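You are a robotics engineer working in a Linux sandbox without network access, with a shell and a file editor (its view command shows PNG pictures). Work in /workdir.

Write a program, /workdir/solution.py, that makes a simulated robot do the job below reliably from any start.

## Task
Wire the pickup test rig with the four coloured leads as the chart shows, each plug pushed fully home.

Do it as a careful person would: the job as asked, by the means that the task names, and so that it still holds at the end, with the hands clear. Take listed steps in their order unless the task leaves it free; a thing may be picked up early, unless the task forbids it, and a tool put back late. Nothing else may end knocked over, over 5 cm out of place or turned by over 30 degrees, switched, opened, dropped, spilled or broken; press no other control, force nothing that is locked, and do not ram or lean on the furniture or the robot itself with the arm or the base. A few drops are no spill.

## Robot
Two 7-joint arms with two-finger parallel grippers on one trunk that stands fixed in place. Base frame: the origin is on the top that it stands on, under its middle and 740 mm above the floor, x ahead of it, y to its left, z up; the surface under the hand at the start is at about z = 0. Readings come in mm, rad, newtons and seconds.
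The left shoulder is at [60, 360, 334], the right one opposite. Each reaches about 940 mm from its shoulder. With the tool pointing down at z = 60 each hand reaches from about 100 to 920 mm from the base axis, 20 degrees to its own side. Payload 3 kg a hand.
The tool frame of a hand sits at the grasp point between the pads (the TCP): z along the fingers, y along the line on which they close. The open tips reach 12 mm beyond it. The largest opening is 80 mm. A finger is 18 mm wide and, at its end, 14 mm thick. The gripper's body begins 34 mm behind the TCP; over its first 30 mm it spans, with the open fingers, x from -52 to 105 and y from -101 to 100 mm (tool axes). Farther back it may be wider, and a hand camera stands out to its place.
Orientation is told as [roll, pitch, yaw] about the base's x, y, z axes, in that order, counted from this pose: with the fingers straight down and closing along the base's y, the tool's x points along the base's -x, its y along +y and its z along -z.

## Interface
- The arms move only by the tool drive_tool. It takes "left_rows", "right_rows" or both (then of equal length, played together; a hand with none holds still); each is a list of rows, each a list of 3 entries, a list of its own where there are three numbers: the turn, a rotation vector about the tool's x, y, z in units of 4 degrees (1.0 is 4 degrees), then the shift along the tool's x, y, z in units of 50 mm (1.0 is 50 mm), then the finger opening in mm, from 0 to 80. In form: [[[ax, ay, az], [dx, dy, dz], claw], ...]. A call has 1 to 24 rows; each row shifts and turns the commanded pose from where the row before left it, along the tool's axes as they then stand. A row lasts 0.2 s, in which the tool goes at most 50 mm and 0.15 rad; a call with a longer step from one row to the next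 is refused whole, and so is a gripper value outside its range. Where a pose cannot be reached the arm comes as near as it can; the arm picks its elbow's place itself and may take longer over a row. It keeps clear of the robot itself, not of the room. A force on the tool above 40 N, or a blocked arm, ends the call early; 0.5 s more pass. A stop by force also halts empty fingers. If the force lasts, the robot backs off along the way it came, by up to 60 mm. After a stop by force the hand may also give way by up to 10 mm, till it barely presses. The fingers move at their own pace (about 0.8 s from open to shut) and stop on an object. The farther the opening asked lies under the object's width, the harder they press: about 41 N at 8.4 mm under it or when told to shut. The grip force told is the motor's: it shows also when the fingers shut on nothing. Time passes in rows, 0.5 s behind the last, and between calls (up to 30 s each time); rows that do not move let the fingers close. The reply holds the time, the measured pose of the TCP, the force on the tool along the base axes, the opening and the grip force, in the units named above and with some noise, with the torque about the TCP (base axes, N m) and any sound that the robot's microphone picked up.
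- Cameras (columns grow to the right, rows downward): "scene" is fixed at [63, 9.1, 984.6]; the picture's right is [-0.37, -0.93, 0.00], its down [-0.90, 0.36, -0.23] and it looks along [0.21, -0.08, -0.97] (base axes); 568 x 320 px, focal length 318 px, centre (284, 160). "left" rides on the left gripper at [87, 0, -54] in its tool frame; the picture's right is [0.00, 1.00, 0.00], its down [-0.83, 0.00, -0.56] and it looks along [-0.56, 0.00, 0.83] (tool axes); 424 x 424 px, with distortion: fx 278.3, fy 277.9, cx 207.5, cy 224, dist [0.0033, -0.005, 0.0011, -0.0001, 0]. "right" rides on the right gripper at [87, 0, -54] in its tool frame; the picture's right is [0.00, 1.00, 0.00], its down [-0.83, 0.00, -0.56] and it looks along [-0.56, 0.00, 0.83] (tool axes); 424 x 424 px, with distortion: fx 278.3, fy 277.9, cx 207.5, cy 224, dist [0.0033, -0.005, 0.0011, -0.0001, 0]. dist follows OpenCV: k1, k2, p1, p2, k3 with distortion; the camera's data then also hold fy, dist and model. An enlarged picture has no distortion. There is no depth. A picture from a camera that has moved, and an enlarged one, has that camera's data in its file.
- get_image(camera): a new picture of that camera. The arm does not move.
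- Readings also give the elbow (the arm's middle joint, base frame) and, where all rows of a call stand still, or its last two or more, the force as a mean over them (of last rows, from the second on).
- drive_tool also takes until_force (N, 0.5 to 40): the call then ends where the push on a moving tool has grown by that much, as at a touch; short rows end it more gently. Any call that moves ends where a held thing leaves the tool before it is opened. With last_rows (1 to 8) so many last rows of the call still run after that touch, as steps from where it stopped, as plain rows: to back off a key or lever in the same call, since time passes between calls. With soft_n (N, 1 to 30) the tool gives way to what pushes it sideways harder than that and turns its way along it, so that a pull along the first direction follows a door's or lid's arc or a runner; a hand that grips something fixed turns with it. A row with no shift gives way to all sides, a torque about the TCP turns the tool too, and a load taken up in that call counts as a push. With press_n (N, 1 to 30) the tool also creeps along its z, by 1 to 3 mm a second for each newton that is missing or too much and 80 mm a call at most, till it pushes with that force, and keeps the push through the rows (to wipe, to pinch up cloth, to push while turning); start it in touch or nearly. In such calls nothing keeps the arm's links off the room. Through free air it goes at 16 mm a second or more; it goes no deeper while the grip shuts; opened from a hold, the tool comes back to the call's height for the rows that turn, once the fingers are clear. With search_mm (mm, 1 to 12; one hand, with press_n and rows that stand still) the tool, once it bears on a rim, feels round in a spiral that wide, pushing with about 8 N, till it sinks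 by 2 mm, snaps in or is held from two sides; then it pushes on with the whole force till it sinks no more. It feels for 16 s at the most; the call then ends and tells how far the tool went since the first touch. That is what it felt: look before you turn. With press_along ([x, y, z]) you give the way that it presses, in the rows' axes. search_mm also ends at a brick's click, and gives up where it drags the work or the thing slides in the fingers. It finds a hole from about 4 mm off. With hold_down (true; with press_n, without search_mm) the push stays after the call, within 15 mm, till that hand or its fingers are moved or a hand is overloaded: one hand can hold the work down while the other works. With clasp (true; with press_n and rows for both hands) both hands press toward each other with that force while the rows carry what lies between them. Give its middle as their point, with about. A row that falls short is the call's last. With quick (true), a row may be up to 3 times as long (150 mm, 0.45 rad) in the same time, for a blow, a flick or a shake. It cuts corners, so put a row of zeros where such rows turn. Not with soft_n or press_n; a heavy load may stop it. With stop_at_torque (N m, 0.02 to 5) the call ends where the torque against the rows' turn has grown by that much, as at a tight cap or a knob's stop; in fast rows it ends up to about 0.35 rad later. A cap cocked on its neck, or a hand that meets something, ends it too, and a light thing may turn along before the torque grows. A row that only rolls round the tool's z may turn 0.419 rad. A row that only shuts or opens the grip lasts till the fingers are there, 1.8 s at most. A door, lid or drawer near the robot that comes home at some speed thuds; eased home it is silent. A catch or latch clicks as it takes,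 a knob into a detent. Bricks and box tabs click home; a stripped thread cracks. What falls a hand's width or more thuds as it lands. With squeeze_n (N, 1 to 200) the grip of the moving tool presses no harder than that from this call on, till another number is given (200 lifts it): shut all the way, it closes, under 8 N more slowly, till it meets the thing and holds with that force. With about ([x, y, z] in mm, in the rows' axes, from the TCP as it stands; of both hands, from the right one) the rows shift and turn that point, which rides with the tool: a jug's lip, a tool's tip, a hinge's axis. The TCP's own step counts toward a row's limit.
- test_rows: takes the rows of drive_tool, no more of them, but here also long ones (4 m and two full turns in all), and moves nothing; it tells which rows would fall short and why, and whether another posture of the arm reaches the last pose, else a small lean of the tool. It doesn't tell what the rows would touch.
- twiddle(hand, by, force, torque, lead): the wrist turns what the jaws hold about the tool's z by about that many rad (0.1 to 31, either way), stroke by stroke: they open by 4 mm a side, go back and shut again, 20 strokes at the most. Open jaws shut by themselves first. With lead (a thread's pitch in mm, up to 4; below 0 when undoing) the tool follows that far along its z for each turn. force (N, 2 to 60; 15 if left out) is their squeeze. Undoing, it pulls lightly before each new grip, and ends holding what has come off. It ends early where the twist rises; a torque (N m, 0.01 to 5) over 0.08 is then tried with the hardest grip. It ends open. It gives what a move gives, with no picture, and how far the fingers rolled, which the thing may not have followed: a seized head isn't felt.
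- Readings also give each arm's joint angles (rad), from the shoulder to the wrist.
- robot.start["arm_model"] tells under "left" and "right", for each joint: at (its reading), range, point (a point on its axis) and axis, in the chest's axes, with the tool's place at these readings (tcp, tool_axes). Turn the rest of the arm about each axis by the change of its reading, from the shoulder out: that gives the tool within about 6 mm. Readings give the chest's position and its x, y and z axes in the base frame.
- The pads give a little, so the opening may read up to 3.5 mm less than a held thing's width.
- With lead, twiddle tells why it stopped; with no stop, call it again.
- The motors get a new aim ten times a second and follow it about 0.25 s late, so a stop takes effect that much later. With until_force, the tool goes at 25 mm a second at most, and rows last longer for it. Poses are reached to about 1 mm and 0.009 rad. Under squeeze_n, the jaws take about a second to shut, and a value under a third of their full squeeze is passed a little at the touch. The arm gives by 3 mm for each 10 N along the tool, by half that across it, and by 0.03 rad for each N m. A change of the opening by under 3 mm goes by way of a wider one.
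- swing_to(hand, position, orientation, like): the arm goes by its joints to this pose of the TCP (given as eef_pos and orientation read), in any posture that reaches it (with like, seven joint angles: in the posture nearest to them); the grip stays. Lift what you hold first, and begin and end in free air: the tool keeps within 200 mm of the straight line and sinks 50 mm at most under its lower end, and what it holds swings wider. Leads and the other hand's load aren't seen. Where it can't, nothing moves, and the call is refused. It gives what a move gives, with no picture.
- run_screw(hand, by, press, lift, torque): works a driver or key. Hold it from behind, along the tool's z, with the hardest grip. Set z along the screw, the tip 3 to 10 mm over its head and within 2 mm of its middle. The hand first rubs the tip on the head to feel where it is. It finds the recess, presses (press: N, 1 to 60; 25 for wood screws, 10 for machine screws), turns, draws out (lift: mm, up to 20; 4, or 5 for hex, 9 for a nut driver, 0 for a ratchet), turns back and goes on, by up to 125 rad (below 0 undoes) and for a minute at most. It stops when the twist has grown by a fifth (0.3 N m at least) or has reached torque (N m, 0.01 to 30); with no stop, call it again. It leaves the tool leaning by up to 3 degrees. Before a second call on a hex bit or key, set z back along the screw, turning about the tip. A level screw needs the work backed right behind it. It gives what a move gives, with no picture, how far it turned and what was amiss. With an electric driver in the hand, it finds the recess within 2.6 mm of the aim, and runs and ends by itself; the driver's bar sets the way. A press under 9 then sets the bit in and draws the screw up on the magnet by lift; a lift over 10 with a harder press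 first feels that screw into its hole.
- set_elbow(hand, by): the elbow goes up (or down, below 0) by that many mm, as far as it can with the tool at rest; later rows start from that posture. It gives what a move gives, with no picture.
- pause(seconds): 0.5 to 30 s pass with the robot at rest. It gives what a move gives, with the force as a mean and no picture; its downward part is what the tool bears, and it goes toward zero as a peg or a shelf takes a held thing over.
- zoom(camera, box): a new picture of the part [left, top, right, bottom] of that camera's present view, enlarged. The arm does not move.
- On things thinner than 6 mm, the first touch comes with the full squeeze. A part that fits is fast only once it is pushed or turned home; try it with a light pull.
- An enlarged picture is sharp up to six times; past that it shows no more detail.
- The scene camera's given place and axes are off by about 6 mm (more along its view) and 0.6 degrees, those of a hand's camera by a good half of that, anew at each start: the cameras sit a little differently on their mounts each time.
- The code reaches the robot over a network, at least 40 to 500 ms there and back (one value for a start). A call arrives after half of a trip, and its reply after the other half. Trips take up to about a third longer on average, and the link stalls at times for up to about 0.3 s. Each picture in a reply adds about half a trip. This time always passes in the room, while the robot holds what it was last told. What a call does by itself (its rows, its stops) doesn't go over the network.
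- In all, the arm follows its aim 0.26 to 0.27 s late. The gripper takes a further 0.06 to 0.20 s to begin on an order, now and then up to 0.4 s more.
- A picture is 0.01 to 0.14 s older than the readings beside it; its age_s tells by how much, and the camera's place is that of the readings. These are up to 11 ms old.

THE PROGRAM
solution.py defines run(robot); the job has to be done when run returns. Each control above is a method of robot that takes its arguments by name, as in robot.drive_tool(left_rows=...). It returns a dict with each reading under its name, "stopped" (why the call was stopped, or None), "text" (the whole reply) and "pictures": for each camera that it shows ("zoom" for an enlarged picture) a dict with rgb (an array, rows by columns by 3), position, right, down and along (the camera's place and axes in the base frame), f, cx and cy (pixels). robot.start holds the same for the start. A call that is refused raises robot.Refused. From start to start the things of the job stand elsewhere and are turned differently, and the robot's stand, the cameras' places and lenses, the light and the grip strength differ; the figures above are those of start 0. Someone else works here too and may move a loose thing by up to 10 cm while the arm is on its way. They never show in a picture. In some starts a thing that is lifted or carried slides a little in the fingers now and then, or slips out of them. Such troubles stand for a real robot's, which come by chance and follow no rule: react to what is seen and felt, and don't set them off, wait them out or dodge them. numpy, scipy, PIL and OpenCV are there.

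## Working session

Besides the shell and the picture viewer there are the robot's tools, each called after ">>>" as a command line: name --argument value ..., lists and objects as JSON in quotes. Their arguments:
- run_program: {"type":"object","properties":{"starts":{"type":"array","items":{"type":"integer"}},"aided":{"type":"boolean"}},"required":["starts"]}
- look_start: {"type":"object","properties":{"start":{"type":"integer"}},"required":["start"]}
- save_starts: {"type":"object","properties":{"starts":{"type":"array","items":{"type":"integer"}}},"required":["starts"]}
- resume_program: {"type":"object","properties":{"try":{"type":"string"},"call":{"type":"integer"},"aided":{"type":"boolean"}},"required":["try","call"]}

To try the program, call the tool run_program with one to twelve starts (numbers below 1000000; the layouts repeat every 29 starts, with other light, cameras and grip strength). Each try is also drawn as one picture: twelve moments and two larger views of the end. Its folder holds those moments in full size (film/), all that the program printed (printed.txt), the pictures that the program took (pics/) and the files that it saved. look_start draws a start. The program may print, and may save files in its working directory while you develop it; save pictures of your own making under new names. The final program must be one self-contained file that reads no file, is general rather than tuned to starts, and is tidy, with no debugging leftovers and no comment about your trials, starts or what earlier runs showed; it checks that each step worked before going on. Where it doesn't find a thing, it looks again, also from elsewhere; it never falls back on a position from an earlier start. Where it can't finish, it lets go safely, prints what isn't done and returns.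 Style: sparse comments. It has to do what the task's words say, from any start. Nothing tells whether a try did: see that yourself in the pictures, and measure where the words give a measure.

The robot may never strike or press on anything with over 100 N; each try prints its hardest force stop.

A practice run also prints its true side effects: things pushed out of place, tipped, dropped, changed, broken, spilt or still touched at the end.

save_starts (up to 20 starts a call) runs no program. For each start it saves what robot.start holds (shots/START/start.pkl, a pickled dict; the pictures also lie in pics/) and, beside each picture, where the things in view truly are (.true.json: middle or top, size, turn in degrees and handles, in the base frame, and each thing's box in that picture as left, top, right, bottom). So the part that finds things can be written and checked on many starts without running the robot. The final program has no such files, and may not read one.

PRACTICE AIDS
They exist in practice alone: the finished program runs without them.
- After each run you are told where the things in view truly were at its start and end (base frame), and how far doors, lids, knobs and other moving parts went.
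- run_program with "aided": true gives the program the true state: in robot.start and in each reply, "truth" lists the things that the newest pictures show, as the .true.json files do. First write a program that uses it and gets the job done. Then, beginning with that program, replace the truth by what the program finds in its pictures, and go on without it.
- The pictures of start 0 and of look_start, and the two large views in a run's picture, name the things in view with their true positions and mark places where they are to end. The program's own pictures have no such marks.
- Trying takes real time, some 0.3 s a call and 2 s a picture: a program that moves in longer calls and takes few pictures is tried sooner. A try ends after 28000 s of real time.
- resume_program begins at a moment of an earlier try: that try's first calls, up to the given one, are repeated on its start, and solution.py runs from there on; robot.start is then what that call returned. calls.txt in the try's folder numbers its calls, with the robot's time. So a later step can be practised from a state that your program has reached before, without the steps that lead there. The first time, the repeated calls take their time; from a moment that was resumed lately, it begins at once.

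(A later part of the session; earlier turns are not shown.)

```bash
cd /workdir && cat src/d_plug.py src/e_arm.py
```

```text
class Plug:
    def __init__(self, colour, middle, axis, score=0.0):
        self.colour, self.middle, self.axis, self.score = colour, middle, unit(axis), score

    def at(self, along):
        return self.middle + along * self.axis

    def distance(self, points):
        return np.minimum(segment_distance(points, self.at(TAIL + 4), self.at(BARREL_FRONT - 4)) - BARREL_R,
                          segment_distance(points, self.at(0), self.at(TIP - SHAFT_R)) - SHAFT_R)

    def same_as(self, other):
        return np.linalg.norm(self.at(BARREL_MIDDLE) - other.at(BARREL_MIDDLE)) < 11

    def in_base(self, tcp, axes):
        return Plug(self.colour, tcp + axes @ self.middle, axes @ self.axis, self.score)

    def in_fingers(self, tcp, axes):
        """The plug in the frame of a tool whose shut fingers have centred it."""
        return Plug(self.colour, (self.middle - tcp) @ axes * [1, 0, 1], self.axis @ axes * [1, 0, 1], self.score)


def outline_probes(blur):
    """Pairs of points just in and outside the barrel's outline, in the axes of probe_points."""
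    inner, outer = [], []
    for d, side in itertools.product((0.5 * blur, 1.5 * blur), (-1, 1)):
        for along in np.linspace(BARREL_REAR + 2, BARREL_FRONT - 2, 7):
            inner.append([along, side * (BARREL_R - d), 0, 0])
            outer.append([along, side * (BARREL_R + d), 0, 0])
        for end, way in ((BARREL_FRONT, 1), (BARREL_REAR, -1)):
            for across in (4.2, 5.4):
                rim = way * np.sqrt(BARREL_R ** 2 - across ** 2)
                inner.append([end, side * across, rim, -way * d])
                outer.append([end, side * across, rim, way * d])
    return np.array(inner), np.array(outer)


BODY_PROBES = np.array([[s, n, 0, 0] for s in np.linspace(-22, 4, 6) for n in (-4, 0, 4)])
TAIL_PROBES = np.array([[s, n, 0, 0] for s in (-30, -32, -34) for n in (-1.3, 1.3)])
SHAFT_PROBES = np.array([[s, n, 0, 0] for s in (16, 22, 28, 33) for n in (-1.3, 1.3)])


def probe_points(view, middles, axes, probes):
    """Probes count along the axis, across it, toward the end's rim, and along the axis as the picture shows it."""
    sight = unit(middles - view.eye)
    across = unit(np.cross(axes, sight))
    flat, depth = np.cross(sight, across), np.cross(across, axes)
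    rim = depth * np.sign((depth * flat).sum(-1, keepdims=True))
    return middles[:, None] + probes @ np.stack([axes, across, rim, flat], 1)


def probes_seen(view, plug, probes):
    slant = plug.axis @ unit(plug.middle - view.eye)
    beyond = probes[:, 0] - BARREL_FRONT if slant > 0 else BARREL_REAR - probes[:, 0]
    behind_barrel = (beyond > 0) & (beyond * np.sqrt(1 - slant ** 2) < BARREL_R * abs(slant) + 1)
    return view.sees(probe_points(view, plug.middle[None], plug.axis[None], probes)) & ~behind_barrel


def plug_scores(view, near, middles, axes, blur):
    """How well plugs at these poses near another one fit the view (about 1 at best), and how much of it shows."""
    groups = [*outline_probes(blur), BODY_PROBES, TAIL_PROBES, SHAFT_PROBES]
    cuts = np.cumsum([len(group) for group in groups])[:-1]
    points = probe_points(view, middles, axes, np.vstack(groups))
    values, black = (np.split(view.sample(view.map(name), points), cuts, 1) for name in (near.colour, "black"))
    seen = np.split(probes_seen(view, near, np.vstack(groups)), cuts, 1)
    ground = np.median(values[1], 1, keepdims=True)
    terms = [(0.55, np.clip(values[0] - values[1], -1, 1), seen[0] & seen[1]),
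             (0.2, 2 * ramp(values[2] - ground, 0, 0.8) - 1, seen[2]),
             (0.2, black[3] - ramp(values[3], 0, 1), seen[3]), (0.05, 1 - 2 * black[4], seen[4])]
    return (sum(weight * (value * shown).mean(1) for weight, value, shown in terms),
            sum(weight * shown.mean() for weight, _, shown in terms))


def refine(plug, views, shifts, tilts, rounds=6, blur=2.0):
    """The best fit near a pose; the rows of shifts (mm) and tilts (rad) span the freedom that it has."""
    random = np.random.default_rng(0)
    shifts, tilts = np.reshape(shifts, (-1, 3)), np.reshape(tilts, (-1, 3))
    start = plug
    mean = np.zeros(len(shifts) + len(tilts))
    spread = np.eye(len(mean))

    def poses(x):
        return start.middle + x[:, :len(shifts)] @ shifts, unit(start.axis + x[:, len(shifts):] @ tilts)

    for width in np.geomspace(blur, 0.8, rounds):
        x = random.multivariate_normal(mean, spread, 300)
        total = sum(plug_scores(view, plug, *poses(x), width)[0] for view in views)
        best = x[np.argsort(0.004 * (x ** 2).sum(1) - total)[:25]]
        mean, spread = best.mean(0), 1.5 * np.cov(best.T) + 1e-4 * np.eye(len(mean))
        plug = Plug(plug.colour, *(v[0] for v in poses(mean[None])))
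    fits = [plug_scores(view, plug, plug.middle[None], plug.axis[None], 1.6) for view in views]
    plug.score = sum(fit[0] for fit, _ in fits) / max(sum(shown for _, shown in fits), 0.7)
    return plug


def refine_loose(plug, views, mm):
    """Fits a loose plug; it is taken to lie flat on the table unless it clearly does not."""
    side = unit(np.cross(Z, plug.axis))
    free = refine(plug, views, mm * np.eye(3), mm / 35 * np.array([side, np.cross(plug.axis, side)]), 7)
    flat = Plug(plug.colour, free.middle * [1, 1, 0] + BARREL_R * Z, free.axis * [1, 1, 0])
    flat = refine(flat, views, 2 * np.eye(3)[:2], 0.05 * side, 5)
    return flat if flat.score > free.score - 0.12 else free


def rough_scores(view, colour, middles, axes):
    inside = [[s, n, 0, 0] for s in (-23, -9, 5) for n in (-3.5, 3.5)]
    outside = [[s, side * n, 0, 0] for s, n in ((-21, 10), (-9, 10), (3, 10), (-30, 5), (12, 5)) for side in (-1, 1)]
    points = probe_points(view, middles, axes, np.array(inside + outside + [[-30, 0, 0, 0], [-33, 0, 0, 0]], float))
    values, black = view.sample(view.map(colour), points), view.sample(view.map("black"), points[:, -2:])
    ground = np.median(values[:, 6:16], 1, keepdims=True)
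    values = ramp(values - np.minimum(ground, 0.3), 0, 0.8)
    return 0.75 * (values[:, :6].mean(1) - values[:, 6:16].mean(1)) + 0.25 * black.mean(1)


def lying_plugs(view, colour, allowed):
    """What looks like plugs of one colour on the table, best first."""
    grid = level_grid(np.arange(0.0, 640, 1.5), np.arange(-520.0, 420, 1.5), BARREL_R)
    disc = cv2.getStructuringElement(cv2.MORPH_ELLIPSE, (7, 7)).astype(np.float32)
    filled = cv2.filter2D(np.maximum(view.sample(view.map(colour), grid), -0.5), -1, disc / disc.sum())
    bumps = cv2.morphologyEx(filled, cv2.MORPH_TOPHAT, np.ones((27, 27))) * (filled > 0.3) * view.frames(grid)
    seeds, bumps = grid[::2, ::2][bumps[::2, ::2] > 0.6], bumps[::2, ::2][bumps[::2, ::2] > 0.6]
    seeds = seeds[allowed(seeds)][np.argsort(-bumps[allowed(seeds)])[:2500]]
    if not len(seeds):
        return []
    bearings = np.radians(np.arange(0, 360, 12))
    axes = np.tile(np.column_stack([np.cos(bearings), np.sin(bearings), 0 * bearings]), (len(seeds), 1))
    barrels = np.repeat(seeds, len(bearings), 0)
    middles = barrels - axes * BARREL_MIDDLE
    scores = np.concatenate([rough_scores(view, colour, middles[i:i + 6000], axes[i:i + 6000])
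                             for i in range(0, len(axes), 6000)])
    found = []
    for _ in range(6):
        k = scores.argmax()
        if scores[k] < 0.35:
            break
        rough, side = Plug(colour, middles[k], axes[k]), np.cross(Z, axes[k])
        scores[rough.distance(barrels) < 3] = 0
        plug = refine(rough, [view], [2.5 * axes[k], 1.5 * side], 0.1 * side, 4)
        if plug.score > 0.4 and not any(plug.same_as(other) for other in found):
            found.append(plug)
    return sorted(found, key=lambda plug: -plug.score)


def place_in_depth(plug, view, views):
    """Slides and tilts a plug along the lines of sight of one view till it fits all of them."""
    heights = np.array(list(itertools.product(np.arange(4.0, 130, 3), repeat=2)))
    rear, front = (view.at_height(view.project(plug.at(along)), z[:, None])
                   for along, z in zip((BARREL_REAR, BARREL_FRONT), heights.T))
    fits = abs(np.linalg.norm(front - rear, axis=1) / (BARREL_FRONT - BARREL_REAR) - 1) < 0.2
    axes = unit(front - rear)[fits]
    middles = (front + rear)[fits] / 2 - BARREL_MIDDLE * axes
    total = sum(rough_scores(other, plug.colour, middles, axes) * other.frames(middles) for other in views)
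    k = (total + 0.25 * (abs(heights[fits] - BARREL_R).max(1) < 1)).argmax()
    return Plug(plug.colour, middles[k], axes[k], total[k] / len(views))


ROOM_Y = 522.0
POST = np.array([[10, 0, z, 28] for z in range(100, 900, 40)] + [[10, 0, 10, 55], [45, 0, 75, 38]], float)


def apply(matrices, vectors):
    return (matrices @ vectors[..., None])[..., 0]


def angle_about(axis, u, v):
    return np.arctan2(np.cross(u, v) @ axis, (u * v).sum(-1) - (u @ axis) * (v @ axis))


def two_turns(first, second, u, v, sign):
    """The angles about two perpendicular axes, the second one turned first, that take u to v."""
    a, b = v @ first, u @ second
    rest = (u * u).sum(-1) - a ** 2 - b ** 2
    middle = np.column_stack([a, b, sign * np.sqrt(np.where(rest < 0, np.nan, rest))])
    middle = middle @ [first, second, np.cross(first, second)]
    return angle_about(first, middle, v), angle_about(second, u, middle)


def ball_gaps(these, those):
    apart = np.linalg.norm(these[..., None, :3] - those[..., None, :, :3], axis=-1)
    return (apart - these[..., None, 3] - those[..., None, :, 3]).min((-1, -2))


class Arm:
    """Where the joints put the links, and which joint angles give a pose of the tool."""

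    def __init__(self, reading, name):
        model, chest = reading["arm_model"][name], np.array(reading["chest axes"])
        self.zero = np.array(model["at"])
        self.low, self.high = np.array(model["range"]).T
        self.points, self.tcp = (reading["chest position"] + np.array(model[k]) @ chest for k in ("point", "tcp"))
        self.axes, self.tool = unit(np.array(model["axis"]) @ chest), (np.array(model["tool_axes"]) @ chest).T

    def turned(self, joint, angles):
        cross, angles = np.cross(np.eye(3), self.axes[joint]), angles[:, None, None]
        return np.eye(3) + np.sin(angles) * cross + (1 - np.cos(angles)) * (cross @ cross)

    def chain(self, q):
        """Joint points, joint axes, TCP and tool axes for rows of joint angles."""
        rotation, origin = np.tile(np.eye(3), (len(q), 1, 1)), np.zeros((len(q), 3))
        points, axes = [], []
        for joint, angles in enumerate((q - self.zero).T):
            points.append(origin + rotation @ self.points[joint])
            axes.append(rotation @ self.axes[joint])
            rotation = rotation @ self.turned(joint, angles)
            origin = points[-1] - rotation @ self.points[joint]
        return points, axes, origin + rotation @ self.tcp, rotation @ self.tool

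    def postures(self, tcp, tool):
        """The elbow-up postures for a pose, one for each small step of the last joint."""
        shoulder, elbow, wrist, flange = self.points[[0, 3, 4, 6]]
        t7 = np.linspace(self.low[6], self.high[6], 160) - self.zero[6]
        whole = tool @ self.tool.T
        r6 = whole @ self.turned(6, -t7)
        reach = shoulder - tcp - whole @ (flange - self.tcp) - r6 @ (wrist - flange)
        fore, upper = wrist - elbow, shoulder - elbow
        cosine = (fore @ fore + upper @ upper - (reach ** 2).sum(1)) / (2 * np.sqrt((fore @ fore) * (upper @ upper)))
        bend = angle_about(self.axes[3], fore, upper)
        t4 = bend - np.sign(bend) * np.arccos(np.where(abs(cosine) > 1, np.nan, cosine))
        found = []
        for wrist_sign, shoulder_sign in itertools.product((1, -1), repeat=2):
            t5, t6 = two_turns(*self.axes[4:6], apply(r6.transpose(0, 2, 1), reach),
                               self.turned(3, -t4) @ upper - fore, wrist_sign)
            r3 = r6 @ self.turned(5, -t6) @ self.turned(4, -t5) @ self.turned(3, -t4)
            t1, t2 = two_turns(*self.axes[:2], np.tile(self.axes[2], (len(t7), 1)), r3 @ self.axes[2], shoulder_sign)
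            t3 = angle_about(self.axes[2], self.axes[3], self.turned(1, -t2) @ self.turned(0, -t1) @ r3 @ self.axes[3])
            found.append(np.column_stack([t1, t2, t3, t4, t5, t6, t7]))
        q = (np.vstack(found) + self.zero - self.low) % (2 * np.pi) + self.low
        return q[((q > self.low + 0.05) & (q < self.high - 0.05)).all(1) & (abs(q[:, 2]) < 1.3)]

    def strain(self, q):
        """A cost for postures with the elbow or forearm twisted, the wrist straight or a joint near its end."""
        ends = np.maximum(0.3 - np.minimum(q - self.low, self.high - q), 0)
        return (2 * q[:, 2] ** 2 + 0.5 * q[:, 4] ** 2 + 60 * (ends ** 2).sum(1)
                + 6 * np.maximum(0.5 - q[:, 5], 0) ** 2)

    def balls(self, q):
        """The arm as balls (x, y, z, radius): eight from the base to the upper arm, seven on to the wrist, the hand."""
        p, axis, tcp, tool = self.chain(q)
        balls = [(p[0] * [1, 1, 0.1] - 35 * X, 115), (p[0] * [1, 1, 0.35], 72), (p[0] * [1, 1, 0.65], 72)]
        balls += [(p[0] + d * axis[1], 62) for d in (-68, 68)] + [(p[0] + t * (p[2] - p[0]), 62) for t in (.3, .6, .85)]
        forearm = axis[4] * np.sign(((p[3] - p[4]) * axis[4]).sum(1, keepdims=True))
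        balls += [(p[3] + d * axis[3], 58) for d in (-55, 55)] + [(p[4] + d * forearm, 62) for d in (300, 200, 100)]
        balls += [(p[4] + d * axis[5], 55) for d in (-50, 50)]
        balls += [(tcp + tool @ place, r) for place, r in (
            ([0, 0, -207], 55), ([0, 0, -140], 48), ([0, -72, -66], 34), ([0, 72, -66], 34), ([-15, 0, -66], 38),
            ([94, 0, -67], 22), ([0, 0, -10], 24))]
        return np.stack([np.column_stack([place, np.full(len(q), r)]) for place, r in balls], 1)

    def clearance(self, q, others, rig):
        """The least gap to the room, to the arm's own upper parts and to other balls."""
        balls = self.balls(q)
        places, radii = balls[:, 8:, :3], balls[:, 8:, 3]
        room = np.minimum(ROOM_Y - abs(places[..., 1]), places[..., 2] + 25)
        if rig:
            room = np.minimum(room, rig.distance(places) + 25)
            back = (CHART_FOOT - rig.to_rig(places)[..., 0]) * 0.85 + places[..., 2] * 0.52
            room = np.minimum(room, np.maximum(back, places[..., 2] - CHART_TOP))
        return np.min([(room - radii).min(1), ball_gaps(balls[:, 15:], balls[:, :8]), ball_gaps(balls[:, 5:], others)], 0)
```

```bash
cd /workdir && cat src/f_hand.py src/g_grasp.py
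```

```text
class Hand:
    def __init__(self, bot, name, side):
        self.bot, self.name, self.side = bot, name, side
        self.claw = float(np.clip(self.gap, 0, 80))
        self.aim = self.pose
        self.arm = Arm(bot.reading, name)
        self.camera = Camera(bot.reading["pictures"][name], *self.pose)
        self.parking = np.array([420.0, 330 * side, 500]), upright(-110 * side)

    @property
    def pose(self):
        tcp, angles = (self.bot.reading[f"{self.name}_{key}"] for key in ("eef_pos", "orientation"))
        return np.array(tcp, float), Rotation.from_euler("xyz", angles).as_matrix() @ DOWN

    @property
    def joints(self):
        return np.array(self.bot.reading[f"{self.name}_joint angles"])

    @property
    def gap(self):
        return self.bot.reading[f"{self.name}_finger_gap"]

    @property
    def force(self):
        return np.array(self.bot.reading[f"{self.name}_force"])

    @property
    def other(self):
        return self.bot.right if self is self.bot.left else self.bot.left

    def clearance(self, q, other=None):
        other = self.other.joints if other is None else other
        return self.arm.clearance(q, np.vstack([self.other.arm.balls(other[None])[0], POST]), self.bot.rig)

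    def posture(self, tcp, axes, near=None, other=None):
        """The cost of the easiest free posture for a pose, and its joint angles."""
        q = self.arm.postures(tcp, axes)
        if not len(q):
            return np.inf, None
        cost = self.arm.strain(q) + (0 if near is None else 4 * ((q - near) ** 2).sum(1))
        best = np.argsort(cost)[:60:3]
        gap = self.clearance(q[best], other)
        cost = cost[best] + np.where(gap > -5, (np.maximum(18 - gap, 0) / 10) ** 2, np.inf)
        return (cost.min(), q[best][cost.argmin()]) if cost.min() < np.inf else (np.inf, None)

    def route(self, goal, tether):
        """A posture to pass on the way to another one, or None if the straight way is free."""
        start, random = self.joints, np.random.default_rng(0)
        ends = np.array([start, goal])
        margin = min(8, self.clearance(ends).min() - 3)
        tcps = self.arm.chain(ends)[2]
        floor = min(tcps[:, 2].min() - 12, 290)
        leash = np.inf if tether is None else max(np.linalg.norm(tcps - tether, axis=1).max() + 15, 250)
        for spread in np.r_[0, np.linspace(0.1, 0.7, 150)]:
            via = np.clip((start + goal) / 2 + spread * random.normal(size=7), self.arm.low + 0.1, self.arm.high - 0.1)
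            path = np.vstack([np.linspace(start, via, 10), np.linspace(via, goal, 10)])
            tcps = self.arm.chain(path)[2]
            held_back = tether is not None and np.linalg.norm(tcps - tether, axis=1).max() > leash
            if tcps[:, 2].min() > floor and not held_back and self.clearance(path).min() > margin:
                return via if spread else None
        raise Trouble(f"the {self.name} arm has no free way")

    def swing(self, tcp, axes, like):
        angles = Rotation.from_matrix(axes @ DOWN).as_euler("xyz")
        reply = self.bot.call("swing_to", hand=self.name, position=tcp.tolist(), orientation=angles.tolist(),
                              like=like.tolist())
        self.arrive(reply, (tcp, axes))

    def arrive(self, reply, goal):
        tcp, axes = self.aim = self.pose
        if reply["stopped"]:
            raise Trouble(f"the {self.name} hand was stopped: {reply['stopped']}")
        if np.linalg.norm(tcp - goal[0]) > 9 or angle_between(axes, goal[1]) > 3:
            raise Trouble(f"the {self.name} hand fell short")
        self.aim = goal

    def go(self, tcp, axes, near=None, tether=None):
        """A move through free air, by the joints."""
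        _, goal = self.posture(tcp, axes, near)
        if goal is None:
            raise Trouble(f"the {self.name} arm cannot reach {tcp.round()}")
        via = self.route(goal, tether)
        if via is not None:
            self.swing(*(v[0] for v in self.arm.chain(via[None])[2:]), via)
        self.swing(tcp, axes, goal)

    def edge(self, tcp, axes):
        """A short and exact move in the present posture."""
        self.swing(tcp, axes, self.joints)

    def park(self):
        if np.linalg.norm(self.pose[0] - self.parking[0]) > 5:
            self.go(*self.parking)

    def still(self, count=1):
        return [[[0, 0, 0], [0, 0, 0], self.claw]] * count

    def drive(self, rows, **options):
        return self.bot.call("drive_tool", **{f"{self.name}_rows": rows}, **options)

    def shift(self, by, step=30.0, until_force=None):
        """A straight move; tells whether a touch ended it."""
        tcp, axes = self.aim
        count = int(np.clip(np.ceil(np.linalg.norm(by) / step), 1, 24))
        rows = [[[0, 0, 0], (by @ axes / 50 / count).tolist(), self.claw]] * count
        reply = self.drive(rows, **({"until_force": until_force} if until_force else {}))
        if until_force and reply["stopped"]:
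            self.aim = self.pose
            return True
        self.arrive(reply, (tcp + by, axes))
        return False

    def set_claw(self, gap):
        self.claw = float(gap)
        self.drive(self.still())

    def holds_shaft(self):
        return 3.2 < self.gap < 7.2

    def holds_barrel(self):
        return 10.5 < self.gap < 15

    def put_down(self):
        """Lowers the hand till it or its load touches, lets go and rises."""
        height = self.aim[0][2]
        if height > 90:
            self.shift((90 - height) * Z)
        self.shift((12 - self.aim[0][2]) * Z, 5, until_force=3)
        self.set_claw(self.gap + 10)
        self.shift(110 * Z)

    def look(self, at=None, radius=0.0):
        """A picture from the hand at rest, enlarged around a point if one is given."""
        camera, (tcp, axes) = self.camera, self.pose
        half = camera.size.min() / 2
        middle = camera.size / 2
        if at is not None:
            d = ((at - tcp) @ axes - camera.place) @ camera.axes
            half = np.clip(camera.f * radius * np.linalg.norm(d) / d[2] ** 2, half / 6, half)
            middle = np.clip(camera.centre + camera.f * d[:2] / d[2], half, camera.size - half)
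        box = [int(round(v)) for v in (*(middle - half), *(middle + half))]
        picture = self.bot.robot.zoom(camera=self.name, box=box)["pictures"]["zoom"]
        return View(picture, camera, [(*hand.pose, hand.gap) for hand in (self, self.other)])

    def aiming(self, target, distance, axes):
        """The pose from which the camera looks straight at a point."""
        return target - axes @ (distance * self.camera.axes[:, 2] + self.camera.place), axes


class Bot:
    def __init__(self, robot):
        self.robot, self.reading, self.rig = robot, robot.start, None
        self.left, self.right = Hand(self, "left", 1), Hand(self, "right", -1)
        self.hands = [self.left, self.right]

    def call(self, tool, **arguments):
        try:
            self.reading = getattr(self.robot, tool)(**arguments)
        except self.robot.Refused as refusal:
            raise Trouble(f"{tool} was refused: {refusal}") from None
        return self.reading

    def rest(self):
        self.call("pause", seconds=0.5)


@functools.lru_cache(None)
def hand_points(opening):
    boxes = hand_boxes(opening)
    return surface_points(boxes[:6], 5.0), surface_points(boxes[6:9], 12.0)


class Grasp:
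    """A tool pose from above on a loose plug. With way 1 the camera is on the side of the tip."""

    def __init__(self, plug, rig, along, opening, way, skew, roll, lean):
        self.plug, self.along, self.opening = plug, along, float(opening)
        self.hand = self.joints = None
        slope = np.degrees(np.arcsin(way * plug.axis[2]))
        lean += slope - np.clip(slope, -12, 12)
        self.axes = turn(Z, skew) @ frame(-Z, way * plug.axis) @ turn(X, roll) @ turn(Y, lean)
        held = plug.at(along)
        floor = SOCKET_Z if rig.distance(held * [1, 1, 0] + 20 * Z) < 0 else 0.0
        tips = np.array([[x, y, 11.8] for x in (-7, 7) for y in (-opening / 2 - 14, opening / 2 + 14)])
        self.depth = max(3.0, ((tips @ self.axes[2]).min() + held[2] - floor - 1.0) / self.axes[2, 2])
        self.tcp = held - self.depth * self.axes[:, 2]

    def clearance(self, rig, others):
        fingers, body = (self.tcp + points @ self.axes.T for points in hand_points(self.opening))
        points = np.vstack([fingers, body])
        gap = min(rig.distance(points[points[:, 2] < 70]).min(initial=50), body[:, 2].min() - 16,
                  self.plug.distance(fingers).min() + 1, 4 * (10 - self.depth))
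        for other in others if gap > 0 else []:
            near = points[np.linalg.norm(points - other.middle, axis=1) < TIP + 10]
            gap = min(gap, other.distance(near).min(initial=50))
        return gap

    def clutter(self, view, colours):
        """How much of the ground under the fingertips is covered by leads."""
        under = np.array([[[x, side * (self.opening / 2 + y), 9] for x in range(-9, 10, 3) for y in range(-2, 16, 3)]
                          for side in (-1, 1)]) @ self.axes.T + self.tcp
        return max(ramp(view.sample(view.map(colour), under), 0.3, 0.8).mean() for colour in colours)


def shaft_settings():
    options = itertools.product((20, 14), (0, -12, 12, -24, 24), (0, -4, 4, -8, 8), (0, 10, -10))
    return [(abs(skew) / 10 + abs(roll) / 5 + abs(lean) / 10 + (opening < 20), (24, opening, 1, skew, roll, lean))
            for opening, skew, roll, lean in options]


def barrel_settings():
    options = itertools.product((-9, -20), (26, 20), (1, -1), (0, -20, 20), (0, -6, 6, -12, 12), (0, -15, 15, 30))
    return [(abs(skew) / 10 + abs(roll) / 6 + abs(lean) / 15 + (opening < 26) + (along < -9),
             (along, opening, way, skew, roll, lean)) for along, opening, way, skew, roll, lean in options]


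def plan_grasp(plug, settings, hands, others, view, colours):
    """The cheapest grasp that one of the hands can reach without touching anything else, or None."""
    rig, tickets = hands[0].bot.rig, itertools.count()
    others = [other for other in others if np.linalg.norm(other.middle - plug.middle) < 190]
    queue = sorted((cost, next(tickets), setting, None, None) for cost, setting in settings)
    postures_left = 70
    while queue:
        cost, _, setting, hand, joints = heapq.heappop(queue)
        grasp = Grasp(plug, rig, *setting)
        if hand is None:
            gap = grasp.clearance(rig, others)
            if gap > 0.8:
                cost += max(0, 4 - gap) + 20 * grasp.clutter(view, colours) + 1
                for hand in hands:
                    heapq.heappush(queue, (cost, next(tickets), setting, hand, None))
        elif joints is not None:
            grasp.hand, grasp.joints, grasp.cost = hand, joints, cost
            return grasp
        elif postures_left:
            postures_left -= 1
            strain, joints = hand.posture(grasp.tcp, grasp.axes)
            if joints is not None:
                cost += strain + 0.25 * (joints[6] + 0.8) ** 2 - 1
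                heapq.heappush(queue, (cost, next(tickets), setting, hand, joints))
    return None
```

```bash
cd /workdir && cat src/h_job.py dev/debug.py dev/ev.py dev/lib.py mk.sh
```

```text
WIRING = {"white": (7, 6), "yellow": (1, 5), "blue": (3, 2), "red": (0, 4)}
BARREL_TILT = 23.0
HOME_Z = 51.0


class Job:
    def __init__(self, robot):
        self.bot = Bot(robot)
        self.wiring = WIRING
        self.seated = {}

    @property
    def rig(self):
        return self.bot.rig

    def survey(self):
        bot = self.bot
        for hand in bot.hands:
            hand.claw = 80.0
            hand.shift(np.array([-20, 0, max(10, 380 - hand.pose[0][2])]), 45)
            hand.park()
        views = []
        for hand in bot.hands:
            side = hand.side
            for x, y in ((400, -60 + 70 * side), (400, -60), (470, -60), (330, -60)):
                hand.go(np.array([x, y, 300.0]), upright(0, 34))
                view = hand.look()
                table = view.sample(view.rgb, level_grid(np.arange(140.0, 320, 2), np.arange(y - 150.0, y + 150, 2), 0))
                hand.camera.grey = np.median(table.reshape(-1, 3), 0)
                bot.rig = find_rig(view)
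                if self.rig:
                    break
            else:
                raise Trouble("the rig was not found")
            views.append(view)
            if side * self.rig.origin[1] >= 0:
                hand.go(self.rig.to_base([-30, 0, 360]), upright(0, -18))
                hand.look()
                for y in (-130, 130):
                    hand.look(self.rig.to_base([190, y, 130]), 170)
            for along, yaw, pitch, distance in ((-40, 35, 25, 175), (50, -40, -5, 190), (0, -110, 15, 170)):
                target = self.rig.to_base([0, along + 30 * side, SOCKET_Z])
                hand.go(*hand.aiming(target, distance, upright(yaw * side, pitch)))
                views.append(hand.look(target, 105))
            hand.park()
            views += [hand.look(self.rig.to_base([0, along, SOCKET_Z]), 110) for along in (-110, 130)]
        bot.rig = calibrate(views, self.rig)
        if not self.rig:
            raise Trouble("the sockets were not seen well enough")

    def standing(self):
        return [Plug(colour, self.rig.sockets[k] * [1, 1, 0] + HOME_Z * Z, -Z) for k, colour in self.seated.items()]

    def anchor(self, colour):
        """Where the cable leaves the seated plug of a lead, or None."""
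        return next((plug.at(TAIL) for plug in self.standing() if plug.colour == colour), None)

    def plugs_in(self, view, colour):
        """Candidates in one view, leaving out the seated plugs and the arms' bases."""
        balls = np.vstack([hand.arm.balls(hand.joints[None])[0, :5] - [0, 0, 0, 15] for hand in self.bot.hands]
                          + [[*plug.at(BARREL_MIDDLE), 16] for plug in self.standing()])

        def allowed(points):
            sight = unit(points - view.eye)
            aside = np.linalg.norm(np.cross(sight[:, None], balls[:, :3] - view.eye), axis=-1)
            nearer = sight @ (balls[:, :3] - view.eye).T < np.linalg.norm(points - view.eye, axis=-1, keepdims=True)
            return ~((aside < balls[:, 3]) & nearer).any(1)

        if colour not in view.plugs:
            view.plugs[colour] = lying_plugs(view, colour, allowed) if self.loose(colour) else []
        return view.plugs[colour]

    def loose(self, colour):
        return 2 - list(self.seated.values()).count(colour)

    def neighbours(self, plug, view):
        """The other plugs that a view shows, and the seated ones."""
        found = [other for colour in self.wiring for other in self.plugs_in(view, colour) if other.score > 0.55]
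        line = [plug.at(BARREL_MIDDLE), view.at_height(view.project(plug.at(BARREL_MIDDLE)), BARREL_R) - 0.01 * Z]
        return [other for other in found if segment_distance(other.at(BARREL_MIDDLE), *line) > 11] + self.standing()

    def find(self, colour):
        """The loose plugs of a lead as the parked hands see them, each with its enlarged views."""
        hands = self.bot.hands
        wide = [hand.look(self.rig.to_base([-140, 40 * hand.side, 0]), 230) for hand in hands]
        guesses = [place_in_depth(plug, view, wide) for view in wide for plug in self.plugs_in(view, colour)]
        found, tried = [], self.standing()
        for guess in sorted(guesses, key=lambda plug: -plug.score)[:8]:
            sure = sum(plug.score > 0.75 for plug, _ in found)
            if sure < self.loose(colour) and not any(guess.same_as(other) for other in tried):
                views = [hand.look(guess.middle, 50) for hand in hands]
                plug = refine_loose(guess, views, 2.5)
                if plug.score > 0.5 and not any(plug.same_as(other) for other, _ in found):
                    found.append((plug, views))
                tried += [guess, plug]
        found.sort(key=lambda item: -item[0].score)
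        return [item for item in found[:self.loose(colour)] if item[0].score > found[0][0].score - 0.2], wide

    def pick(self, grasp, settings, far_views):
        """Looks again from close by, grips the plug and tells how it lies in the fingers."""
        hand, plug = grasp.hand, grasp.plug
        hand.go(grasp.tcp + 105 * Z, grasp.axes, grasp.joints)
        view = hand.look(plug.middle, 75)
        if refine(plug, [view], 2 * np.eye(3)[:2], 0.05 * np.cross(Z, plug.axis)).score < 0.4:
            raise Trouble("the plug is not where it was seen")
        plug = refine_loose(plug, [view, view] + far_views, 1.5)
        plug = refine(plug, [view], np.eye(3)[:2], 0.03 * np.cross(Z, plug.axis), 4, 1.3)
        grasp = plan_grasp(plug, settings, [hand], self.neighbours(plug, view), view, self.wiring)
        if not grasp:
            raise Trouble("there is no room for the fingers")
        hand.set_claw(grasp.opening)
        if angle_between(grasp.axes, hand.aim[1]) > 5:
            hand.go(grasp.tcp + 90 * Z, grasp.axes, grasp.joints)
        hand.swing(grasp.tcp + 17 * Z, grasp.axes, grasp.joints)
        if hand.shift(-17 * Z, 4, until_force=4):
            hand.shift(0.8 * Z)
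        if hand.pose[0][2] > grasp.tcp[2] + 10 - grasp.depth:
            raise Trouble("the fingers came down on something")
        hand.set_claw(0)
        if not (hand.holds_shaft() if grasp.along > BARREL_FRONT else hand.holds_barrel()):
            hand.set_claw(grasp.opening)
            raise Trouble("the fingers did not close on the plug")
        return plug.in_fingers(*hand.pose)

    def lift(self, hand, height, anchor):
        tcp = hand.aim[0]
        slack = 0 if anchor is None else 30 * unit((anchor - tcp) * [1, 1, 0]) * (np.linalg.norm(anchor - tcp) > 220)
        hand.shift(20 * Z, 10)
        hand.shift(max(height - tcp[2] - 20, 10) * Z + slack)

    def relocate(self, hand, held, anchor):
        """Lays a plug down farther out in the open."""
        tcp, axes = hand.aim
        spot = np.array([self.rig.origin[0] - 135, np.clip(tcp[1], -150, 60), 0])
        way = (spot - tcp) * [1, 1, 0]
        hand.shift((28 if self.rig.distance(tcp) > 25 or tcp[2] < 30 else 15) * Z, 10)
        hand.shift(unit(way) * np.clip(np.linalg.norm(way), 40, 100), 15)
        hand.put_down()

    def see_held(self, hand, held, views):
        """Corrects where a plug lies in the fingers, which it may have slid in."""
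        tcp, axes = hand.pose
        plug, across = held.in_base(tcp, axes), axes @ np.cross(Y, held.axis)
        fits = [refine(plug, views, mm * np.array([plug.axis, across]), mm / 30 * across, 7, blur)
                for mm, blur in ((1.5, 1.6), (5, 3))]
        best = fits[1] if fits[1].score > fits[0].score + 0.08 else fits[0]
        return best.in_fingers(tcp, axes) if best.score > 0.4 else held

    def station(self, giver, held, toward, anchor):
        """Where to hand a plug over: easy for both arms and within the cable's reach."""
        side, options = giver.side, []
        for back, y, (lean, yaw, roll) in itertools.product(
                (130, 170), range(-250, 101, 50), ((15, 30, 15), (15, 30, 30), (30, 0, 30), (45, -30, 30))):
            pose = (np.array([self.rig.origin[0] - back, y, 190.0]),
                    turn(Z, yaw * side) @ turn(Y, roll) @ upright(-90 * side, -lean))
            cost = abs(y - toward) / 120 + max(0, 260 - pose[0][0]) / 80
            if anchor is not None:
                span = np.linalg.norm(held.in_base(*pose).at(TAIL - 50) - anchor - 50 * Z)
                cost += (max(0, span - 190) / 35) ** 2
            options.append((cost, pose))
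        best, bound = None, np.inf
        for cost, pose in sorted(options, key=lambda option: option[0]):
            if cost + 0.7 > bound:
                break
            strain, joints = giver.posture(*pose)
            if cost + strain < bound:
                goal, axes = barrel_pose(held.in_base(*pose), pose[1])
                cost += strain + giver.other.posture(goal - 70 * axes[:, 2], axes, other=joints)[0]
                if cost < bound:
                    best, bound = pose, cost
        if best is None:
            raise Trouble("there is no place to hand the plug over")
        return best

    def hand_over(self, giver, held, toward, anchor):
        taker = giver.other
        giver.go(*self.station(giver, held, toward, anchor), tether=anchor)
        if not giver.holds_shaft():
            raise Trouble("the plug slipped out")
        plug = held.in_base(*giver.pose)
        views = [hand.look(plug.at(BARREL_MIDDLE), 45) for hand in (giver, taker)]
        goal, axes = barrel_pose(plug, giver.pose[1])
        taker.go(goal - 70 * axes[:, 2], axes)
        taker.set_claw(32)
        views.append(taker.look(plug.at(BARREL_MIDDLE), 45))
        held = self.see_held(giver, held, views)
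        goal, axes = barrel_pose(held.in_base(*giver.pose), giver.pose[1])
        taker.edge(goal - 30 * axes[:, 2], axes)
        taker.edge(goal, axes)
        taker.set_claw(0)
        if not taker.holds_barrel():
            taker.set_claw(32)
            taker.shift(-70 * axes[:, 2])
            raise Trouble("the plug was not handed over")
        held = held.in_base(*giver.pose).in_fingers(*taker.pose)
        giver.set_claw(30)
        giver.shift(-50 * giver.aim[1][:, 2], 25)
        giver.park()
        return held

    def insert(self, hand, held, k, anchor):
        socket = self.rig.sockets[k]

        def over(height):
            axes = upright(self.rig.yaw, np.degrees(np.arctan2(-held.axis[0], held.axis[2])))
            return socket + height * Z - axes @ held.at(TIP), axes

        def depth():
            return socket[2] - held.in_base(*hand.pose).at(TIP)[2]

        hand.go(*over(100), tether=anchor)
        if not hand.holds_barrel():
            raise Trouble("the plug slipped out")
        views = [h.look(held.in_base(*hand.pose).middle, 45) for h in (hand, hand.other)]
        held = self.see_held(hand, held, views[:1])
        hand.edge(*over(40))
        hand.edge(*over(6))
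        down = (-Z @ hand.aim[1]).tolist()
        hand.shift(-20 * Z, 4, until_force=5)
        if depth() < 6:
            hand.drive(hand.still(10), press_n=18, search_mm=7, press_along=down)
        for force in (22, 26, 30):
            before = depth()
            if before > 6:
                hand.drive(hand.still(10), press_n=force, press_along=down)
            if depth() - before < 1.5:
                break
        hand.aim = hand.pose
        if depth() < 25:
            raise Trouble("the plug did not go in")
        hand.shift(0.3 * Z)
        hand.set_claw(22)
        self.seated[k] = held.colour
        hand.shift(-35 * hand.aim[1][:, 2], 18)
        hand.shift(np.array([-30, 0, 130]))
        hand.park()

    def wire(self, colour):
        """Puts one plug of a lead into its socket, or moves it to where it can be taken."""
        found, wide = self.find(colour)
        if not found:
            raise Trouble(f"no {colour} plug was found")
        anchor = self.anchor(colour)
        for settings in (shaft_settings(), barrel_settings()):
            options = []
            for plug, views in found:
                view = min(wide, key=lambda view: np.linalg.norm(view.eye - plug.middle))
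                grasp = plan_grasp(plug, settings, self.bot.hands, self.neighbours(plug, view), view, self.wiring)
                if grasp:
                    options.append((grasp.cost + self.awkward(plug, found), grasp, views))
            if options:
                break
        else:
            raise Trouble(f"no {colour} plug can be gripped")
        _, grasp, views = min(options, key=lambda option: option[0])
        giver = grasp.hand
        held = self.pick(grasp, settings, views)
        if grasp.along < BARREL_FRONT:
            return self.relocate(giver, held, anchor)
        free = [k for k in self.wiring[colour] if k not in self.seated]
        k = max(free, key=lambda k: abs(self.rig.sockets[k][1] - grasp.tcp[1]))
        self.lift(giver, 125, anchor)
        held = self.hand_over(giver, held, (grasp.tcp[1] + self.rig.sockets[k][1]) / 2, anchor)
        self.insert(giver.other, held, k, anchor)

    def awkward(self, plug, found):
        """Favours the plug that lies nearer to the boxes, so that the easier one is left."""
        return min(self.rig.distance(plug.middle), 90) / 30

    def recover(self):
        """Lays down what the hands hold and parks them."""
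        for hand in sorted(self.bot.hands, key=lambda hand: hand.claw == 0 and hand.gap > 2):
            hand.aim = hand.pose
            if hand.claw == 0 and hand.gap > 2:
                tcp, axes = hand.aim
                hand.shift(max(170 - tcp[2], 10) * Z)
                spot = np.array([self.rig.origin[0] - 125, np.clip(tcp[1], -170, 60), 120])
                hand.go(spot, upright(0 if hand.holds_barrel() else -90 * hand.side))
                hand.put_down()
            elif hand.pose[0][2] < 150:
                hand.shift((150 - hand.pose[0][2]) * Z)
            hand.park()

    def run(self):
        self.survey()
        failures = dict.fromkeys(self.wiring, 0)
        for _ in range(16):
            open_leads = [colour for colour in self.wiring if self.loose(colour) and failures[colour] < 3]
            if not open_leads:
                break
            colour = min(open_leads, key=lambda colour: failures[colour] // 2)
            try:
                self.wire(colour)
            except Trouble:
                failures[colour] += 1
            self.recover()
        print("seated", len(self.seated), "failures", list(failures.values()))


def barrel_pose(plug, holder_axes):
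    """The tool pose that takes a barrel from behind while another hand holds the shaft."""
    return plug.at(-18), frame(turn(holder_axes[:, 1], -BARREL_TILT) @ plug.axis, holder_axes[:, 2])


def run(robot):
    Job(robot).run()


# ---------------- development wrapper ----------------
import pickle, time, traceback, functools
np.set_printoptions(precision=1, suppress=True, linewidth=200)
JOB = []; LOG = open('log.txt', 'w'); DBG = dict(views=[], events=[], n=0, clock=0, truth=None)
def log(*a):
    print('%3d %5.1f' % (DBG['n'], DBG['clock']), *a, file=LOG); LOG.flush()
def show(v):
    if isinstance(v, Plug): return '<%s %s %s %.2f>' % (v.colour, v.middle, np.array2string(v.axis, precision=3), v.score)
    if isinstance(v, Grasp): return '<G %s %s %s>' % (v.hand.name, v.tcp, (v.along, v.opening, np.array(Rotation.from_matrix(v.axes@DOWN).as_euler('xyz',True)), round(float(v.cost),1)))
    if isinstance(v, Hand): return v.name
    if isinstance(v, View): return 'v%d' % v.number
    if isinstance(v, (list, tuple)): return '[' + ' '.join(show(x) for x in v) + ']'
    if isinstance(v, float): return '%.1f' % v
    return str(v)[:90] if not hasattr(v, '__next__') else ''
class Spy:
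    def __init__(s, robot): s._r = robot; s.start = robot.start; s.Refused = robot.Refused
    def __getattr__(s, name):
        def f(**kw):
            r = getattr(s._r, name)(**kw); DBG['n'] += 1; DBG['clock'] = r.get('clock', DBG['clock'])
            if name in ('zoom', 'get_image'): DBG['truth'] = r.get('truth')
            elif name == 'test_rows':
                if 'short' in r['text']: log('   test', r['text'][:130])
            else:
                extra = [l.split('; the commanded')[0][:150] for l in r['text'].split('\n') if not l.startswith(('left_', 'right_', 'chest', 'clock', 'stops so', 'hardest press')) and 'joints allow' not in l]
                opts = {k: v for k, v in kw.items() if not k.endswith('_rows') and k not in ('press_along', 'like', 'orientation', 'hand', 'position')}
                if 'position' in kw: opts = 'swing err %s' % (np.array(r[kw['hand'] + '_eef_pos']) - kw['position'])
                for h in ('left', 'right'):
                    if h + '_rows' in kw or kw.get('hand') == h:
                        log('     .', h[0], len(kw.get(h + '_rows', [])), opts or '', np.array(r[h + '_eef_pos']), 'F', np.array(r[h + '_force']),
                            'g', r[h + '_finger_gap'], 'q', np.array(r[h + '_joint angles']), *extra)
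            return r
        return f
def traced(cls, name, args=True):
    inner = getattr(cls, name)
    @functools.wraps(inner)
    def f(self, *a, **k):
        log('>', name, show([x for x in a if not isinstance(x, list)]) if args else '')
        try: r = inner(self, *a, **k)
        except Trouble as t: log('!!', name, t); raise
        if r is not None: log('<', name, show(r))
        if name == 'see_held':
            DBG['events'].append(('held', a[0].name, a[0].pose, vars(a[1]), [v.number for v in a[2]], vars(r)))
            for p in (a[1], r):
                p = p.in_base(*a[0].pose); T = [t for t in DBG['plugs'] if t[0] == p.colour]
                if T: t = min(T, key=lambda t: np.linalg.norm(t[1] - p.middle)); log('      vs truth', (p.middle - t[1]) @ a[0].pose[1], 'tilt %.1f true' % np.degrees(np.arccos(-p.axis[2])), t[2])
        if name == 'find': log('      truth', [t[1:] for t in DBG['plugs'] if t[0] == a[0]])
        return r
    setattr(cls, name, f)
for _n in dir(Job):
    if _n in TRACE if 'TRACE' in globals() else (not _n.startswith('_') and _n not in ('run', 'standing', 'loose', 'anchor', 'plugs_in', 'neighbours', 'awkward', 'rig', 'station') and callable(getattr(Job, _n))): traced(Job, _n)
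_plan = plan_grasp
def plan_grasp(*a):
    t = time.process_time(); g = _plan(*a); log('   plan', show(a[0]), show(g), '%.1fs' % (time.process_time() - t)); return g
_look = Hand.look
def look(self, *a, **k):
    v = _look(self, *a, **k); v.number = DBG['n']
    import sys
    tag = sys._getframe(1).f_code.co_name
    if tag.startswith('<'): tag = sys._getframe(2).f_code.co_name
    T = DBG['truth']; T = T.get('things', T) if isinstance(T, dict) else T
    plugs = [(t['name'].split()[0], t['centre'], t.get('tilt')) for t in T or [] if 'plug' in t['name']]; DBG['plugs'] = plugs
    DBG['views'].append(dict(n=v.number, tag=tag, hand=self.name, f=v.f, centre=v.centre, hands=v.hands, truth=plugs, seated=dict(JOB[0].seated)))
    log('   look', self.name, tag, 'x%.1f' % (v.f / self.camera.f))
    return v
Hand.look = look
def run(robot):
    job = Job(Spy(robot)); JOB.append(job); t0 = time.time()
    try:
        globals().get('main', Job.run)(job)
    except Exception:
        traceback.print_exc(file=LOG); print(traceback.format_exc()[-400:])
    finally:
        rig = job.bot.rig
        pickle.dump(dict(views=DBG['views'], events=DBG['events'], rig=rig and (*rig.origin[:2], rig.yaw),
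                         cams={h.name: vars(h.camera) for h in job.bot.hands}), open('dbg.pkl', 'wb'))
        log('real', round(time.time() - t0)); LOG.close()
# short digest of runs: python3 dev/ev.py 015
import sys,glob,re
for f in sorted(glob.glob(f'/workdir/runs/{sys.argv[1]}_start*/log.txt'),key=lambda f:int(f.split('start')[1].split('/')[0])):
    L=open(f).read().split('\n'); print('==',f.split('/')[-2],L[-2] if len(L)>1 else '')
    col='';last=None
    for l in L:
        if '> wire' in l: col=l.split('[')[1][:-1]
        m=re.match(r'\s*(\d+)\s+\S+ !! (\w+) (.*)',l)
        if m and (m[1],m[3])!=last: print('   ',m[1],col,m[2],m[3][:110]); last=(m[1],m[3])
        if 'leant' in l or 'Traceback' in l or 'Error' in l or '> relocate' in l or '> rake' in l: print('   *',col,l[:10],l[-110:])
import sys,pickle,time,json,glob,os
exec(''.join(open(f).read() for f in sorted(glob.glob('/workdir/src/*.py'))))
sys.path.insert(0,'/workdir/dev'); from grid import grid
np.set_printoptions(precision=2,suppress=True,linewidth=190)
def start(s): return pickle.load(open(f'/workdir/shots/{s}/start.pkl','rb'))
def load(run):
    """views of a run by call number, its rig and events"""
    d=pickle.load(open(f'/workdir/runs/{run}/dbg.pkl','rb')); files=sorted(glob.glob(f'/workdir/runs/{run}/pics/*_zoom.png'),key=lambda f:int(os.path.basename(f).split('_')[0]))
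    cams={}
    for h,c in d['cams'].items(): cams[h]=Camera.__new__(Camera); vars(cams[h]).update(c)
    V={}
    for m,f in zip(d['views'],files[len(files)-len(d['views']):]):
        v=View(dict(rgb=cv2.imread(f)[...,::-1].copy(),f=m['f'],cx=m['centre'][0],cy=m['centre'][1]),cams[m['hand']],m['hands']); v.meta=m; v.file=f; V[m['n']]=v
    return V,d['rig'] and Rig(*d['rig']),d['events']
def P(d): return Plug(d['colour'],d['middle'],d['axis'],d['score'])
def draw(v,plugs,size=None):
    im=v.rgb[...,::-1].copy()
    for i,p in enumerate(plugs):
        col=[(0,255,0),(255,0,255),(255,255,0)][i%3]
        a,b=outline_probes(0); pts=v.project(probe_points(v,p.middle[None],p.axis[None],np.vstack([a,[[TIP,0,0,0],[TAIL,0,0,0]]]))[0])
        for x in pts: cv2.circle(im,tuple(np.round(x).astype(int)),1,col,-1)
    return im
#!/bin/bash
# mk.sh [extra files]: builds solution.py with the development wrapper
cat src/*.py dev/debug.py "$@" > solution.py; python3 -m py_compile solution.py
```

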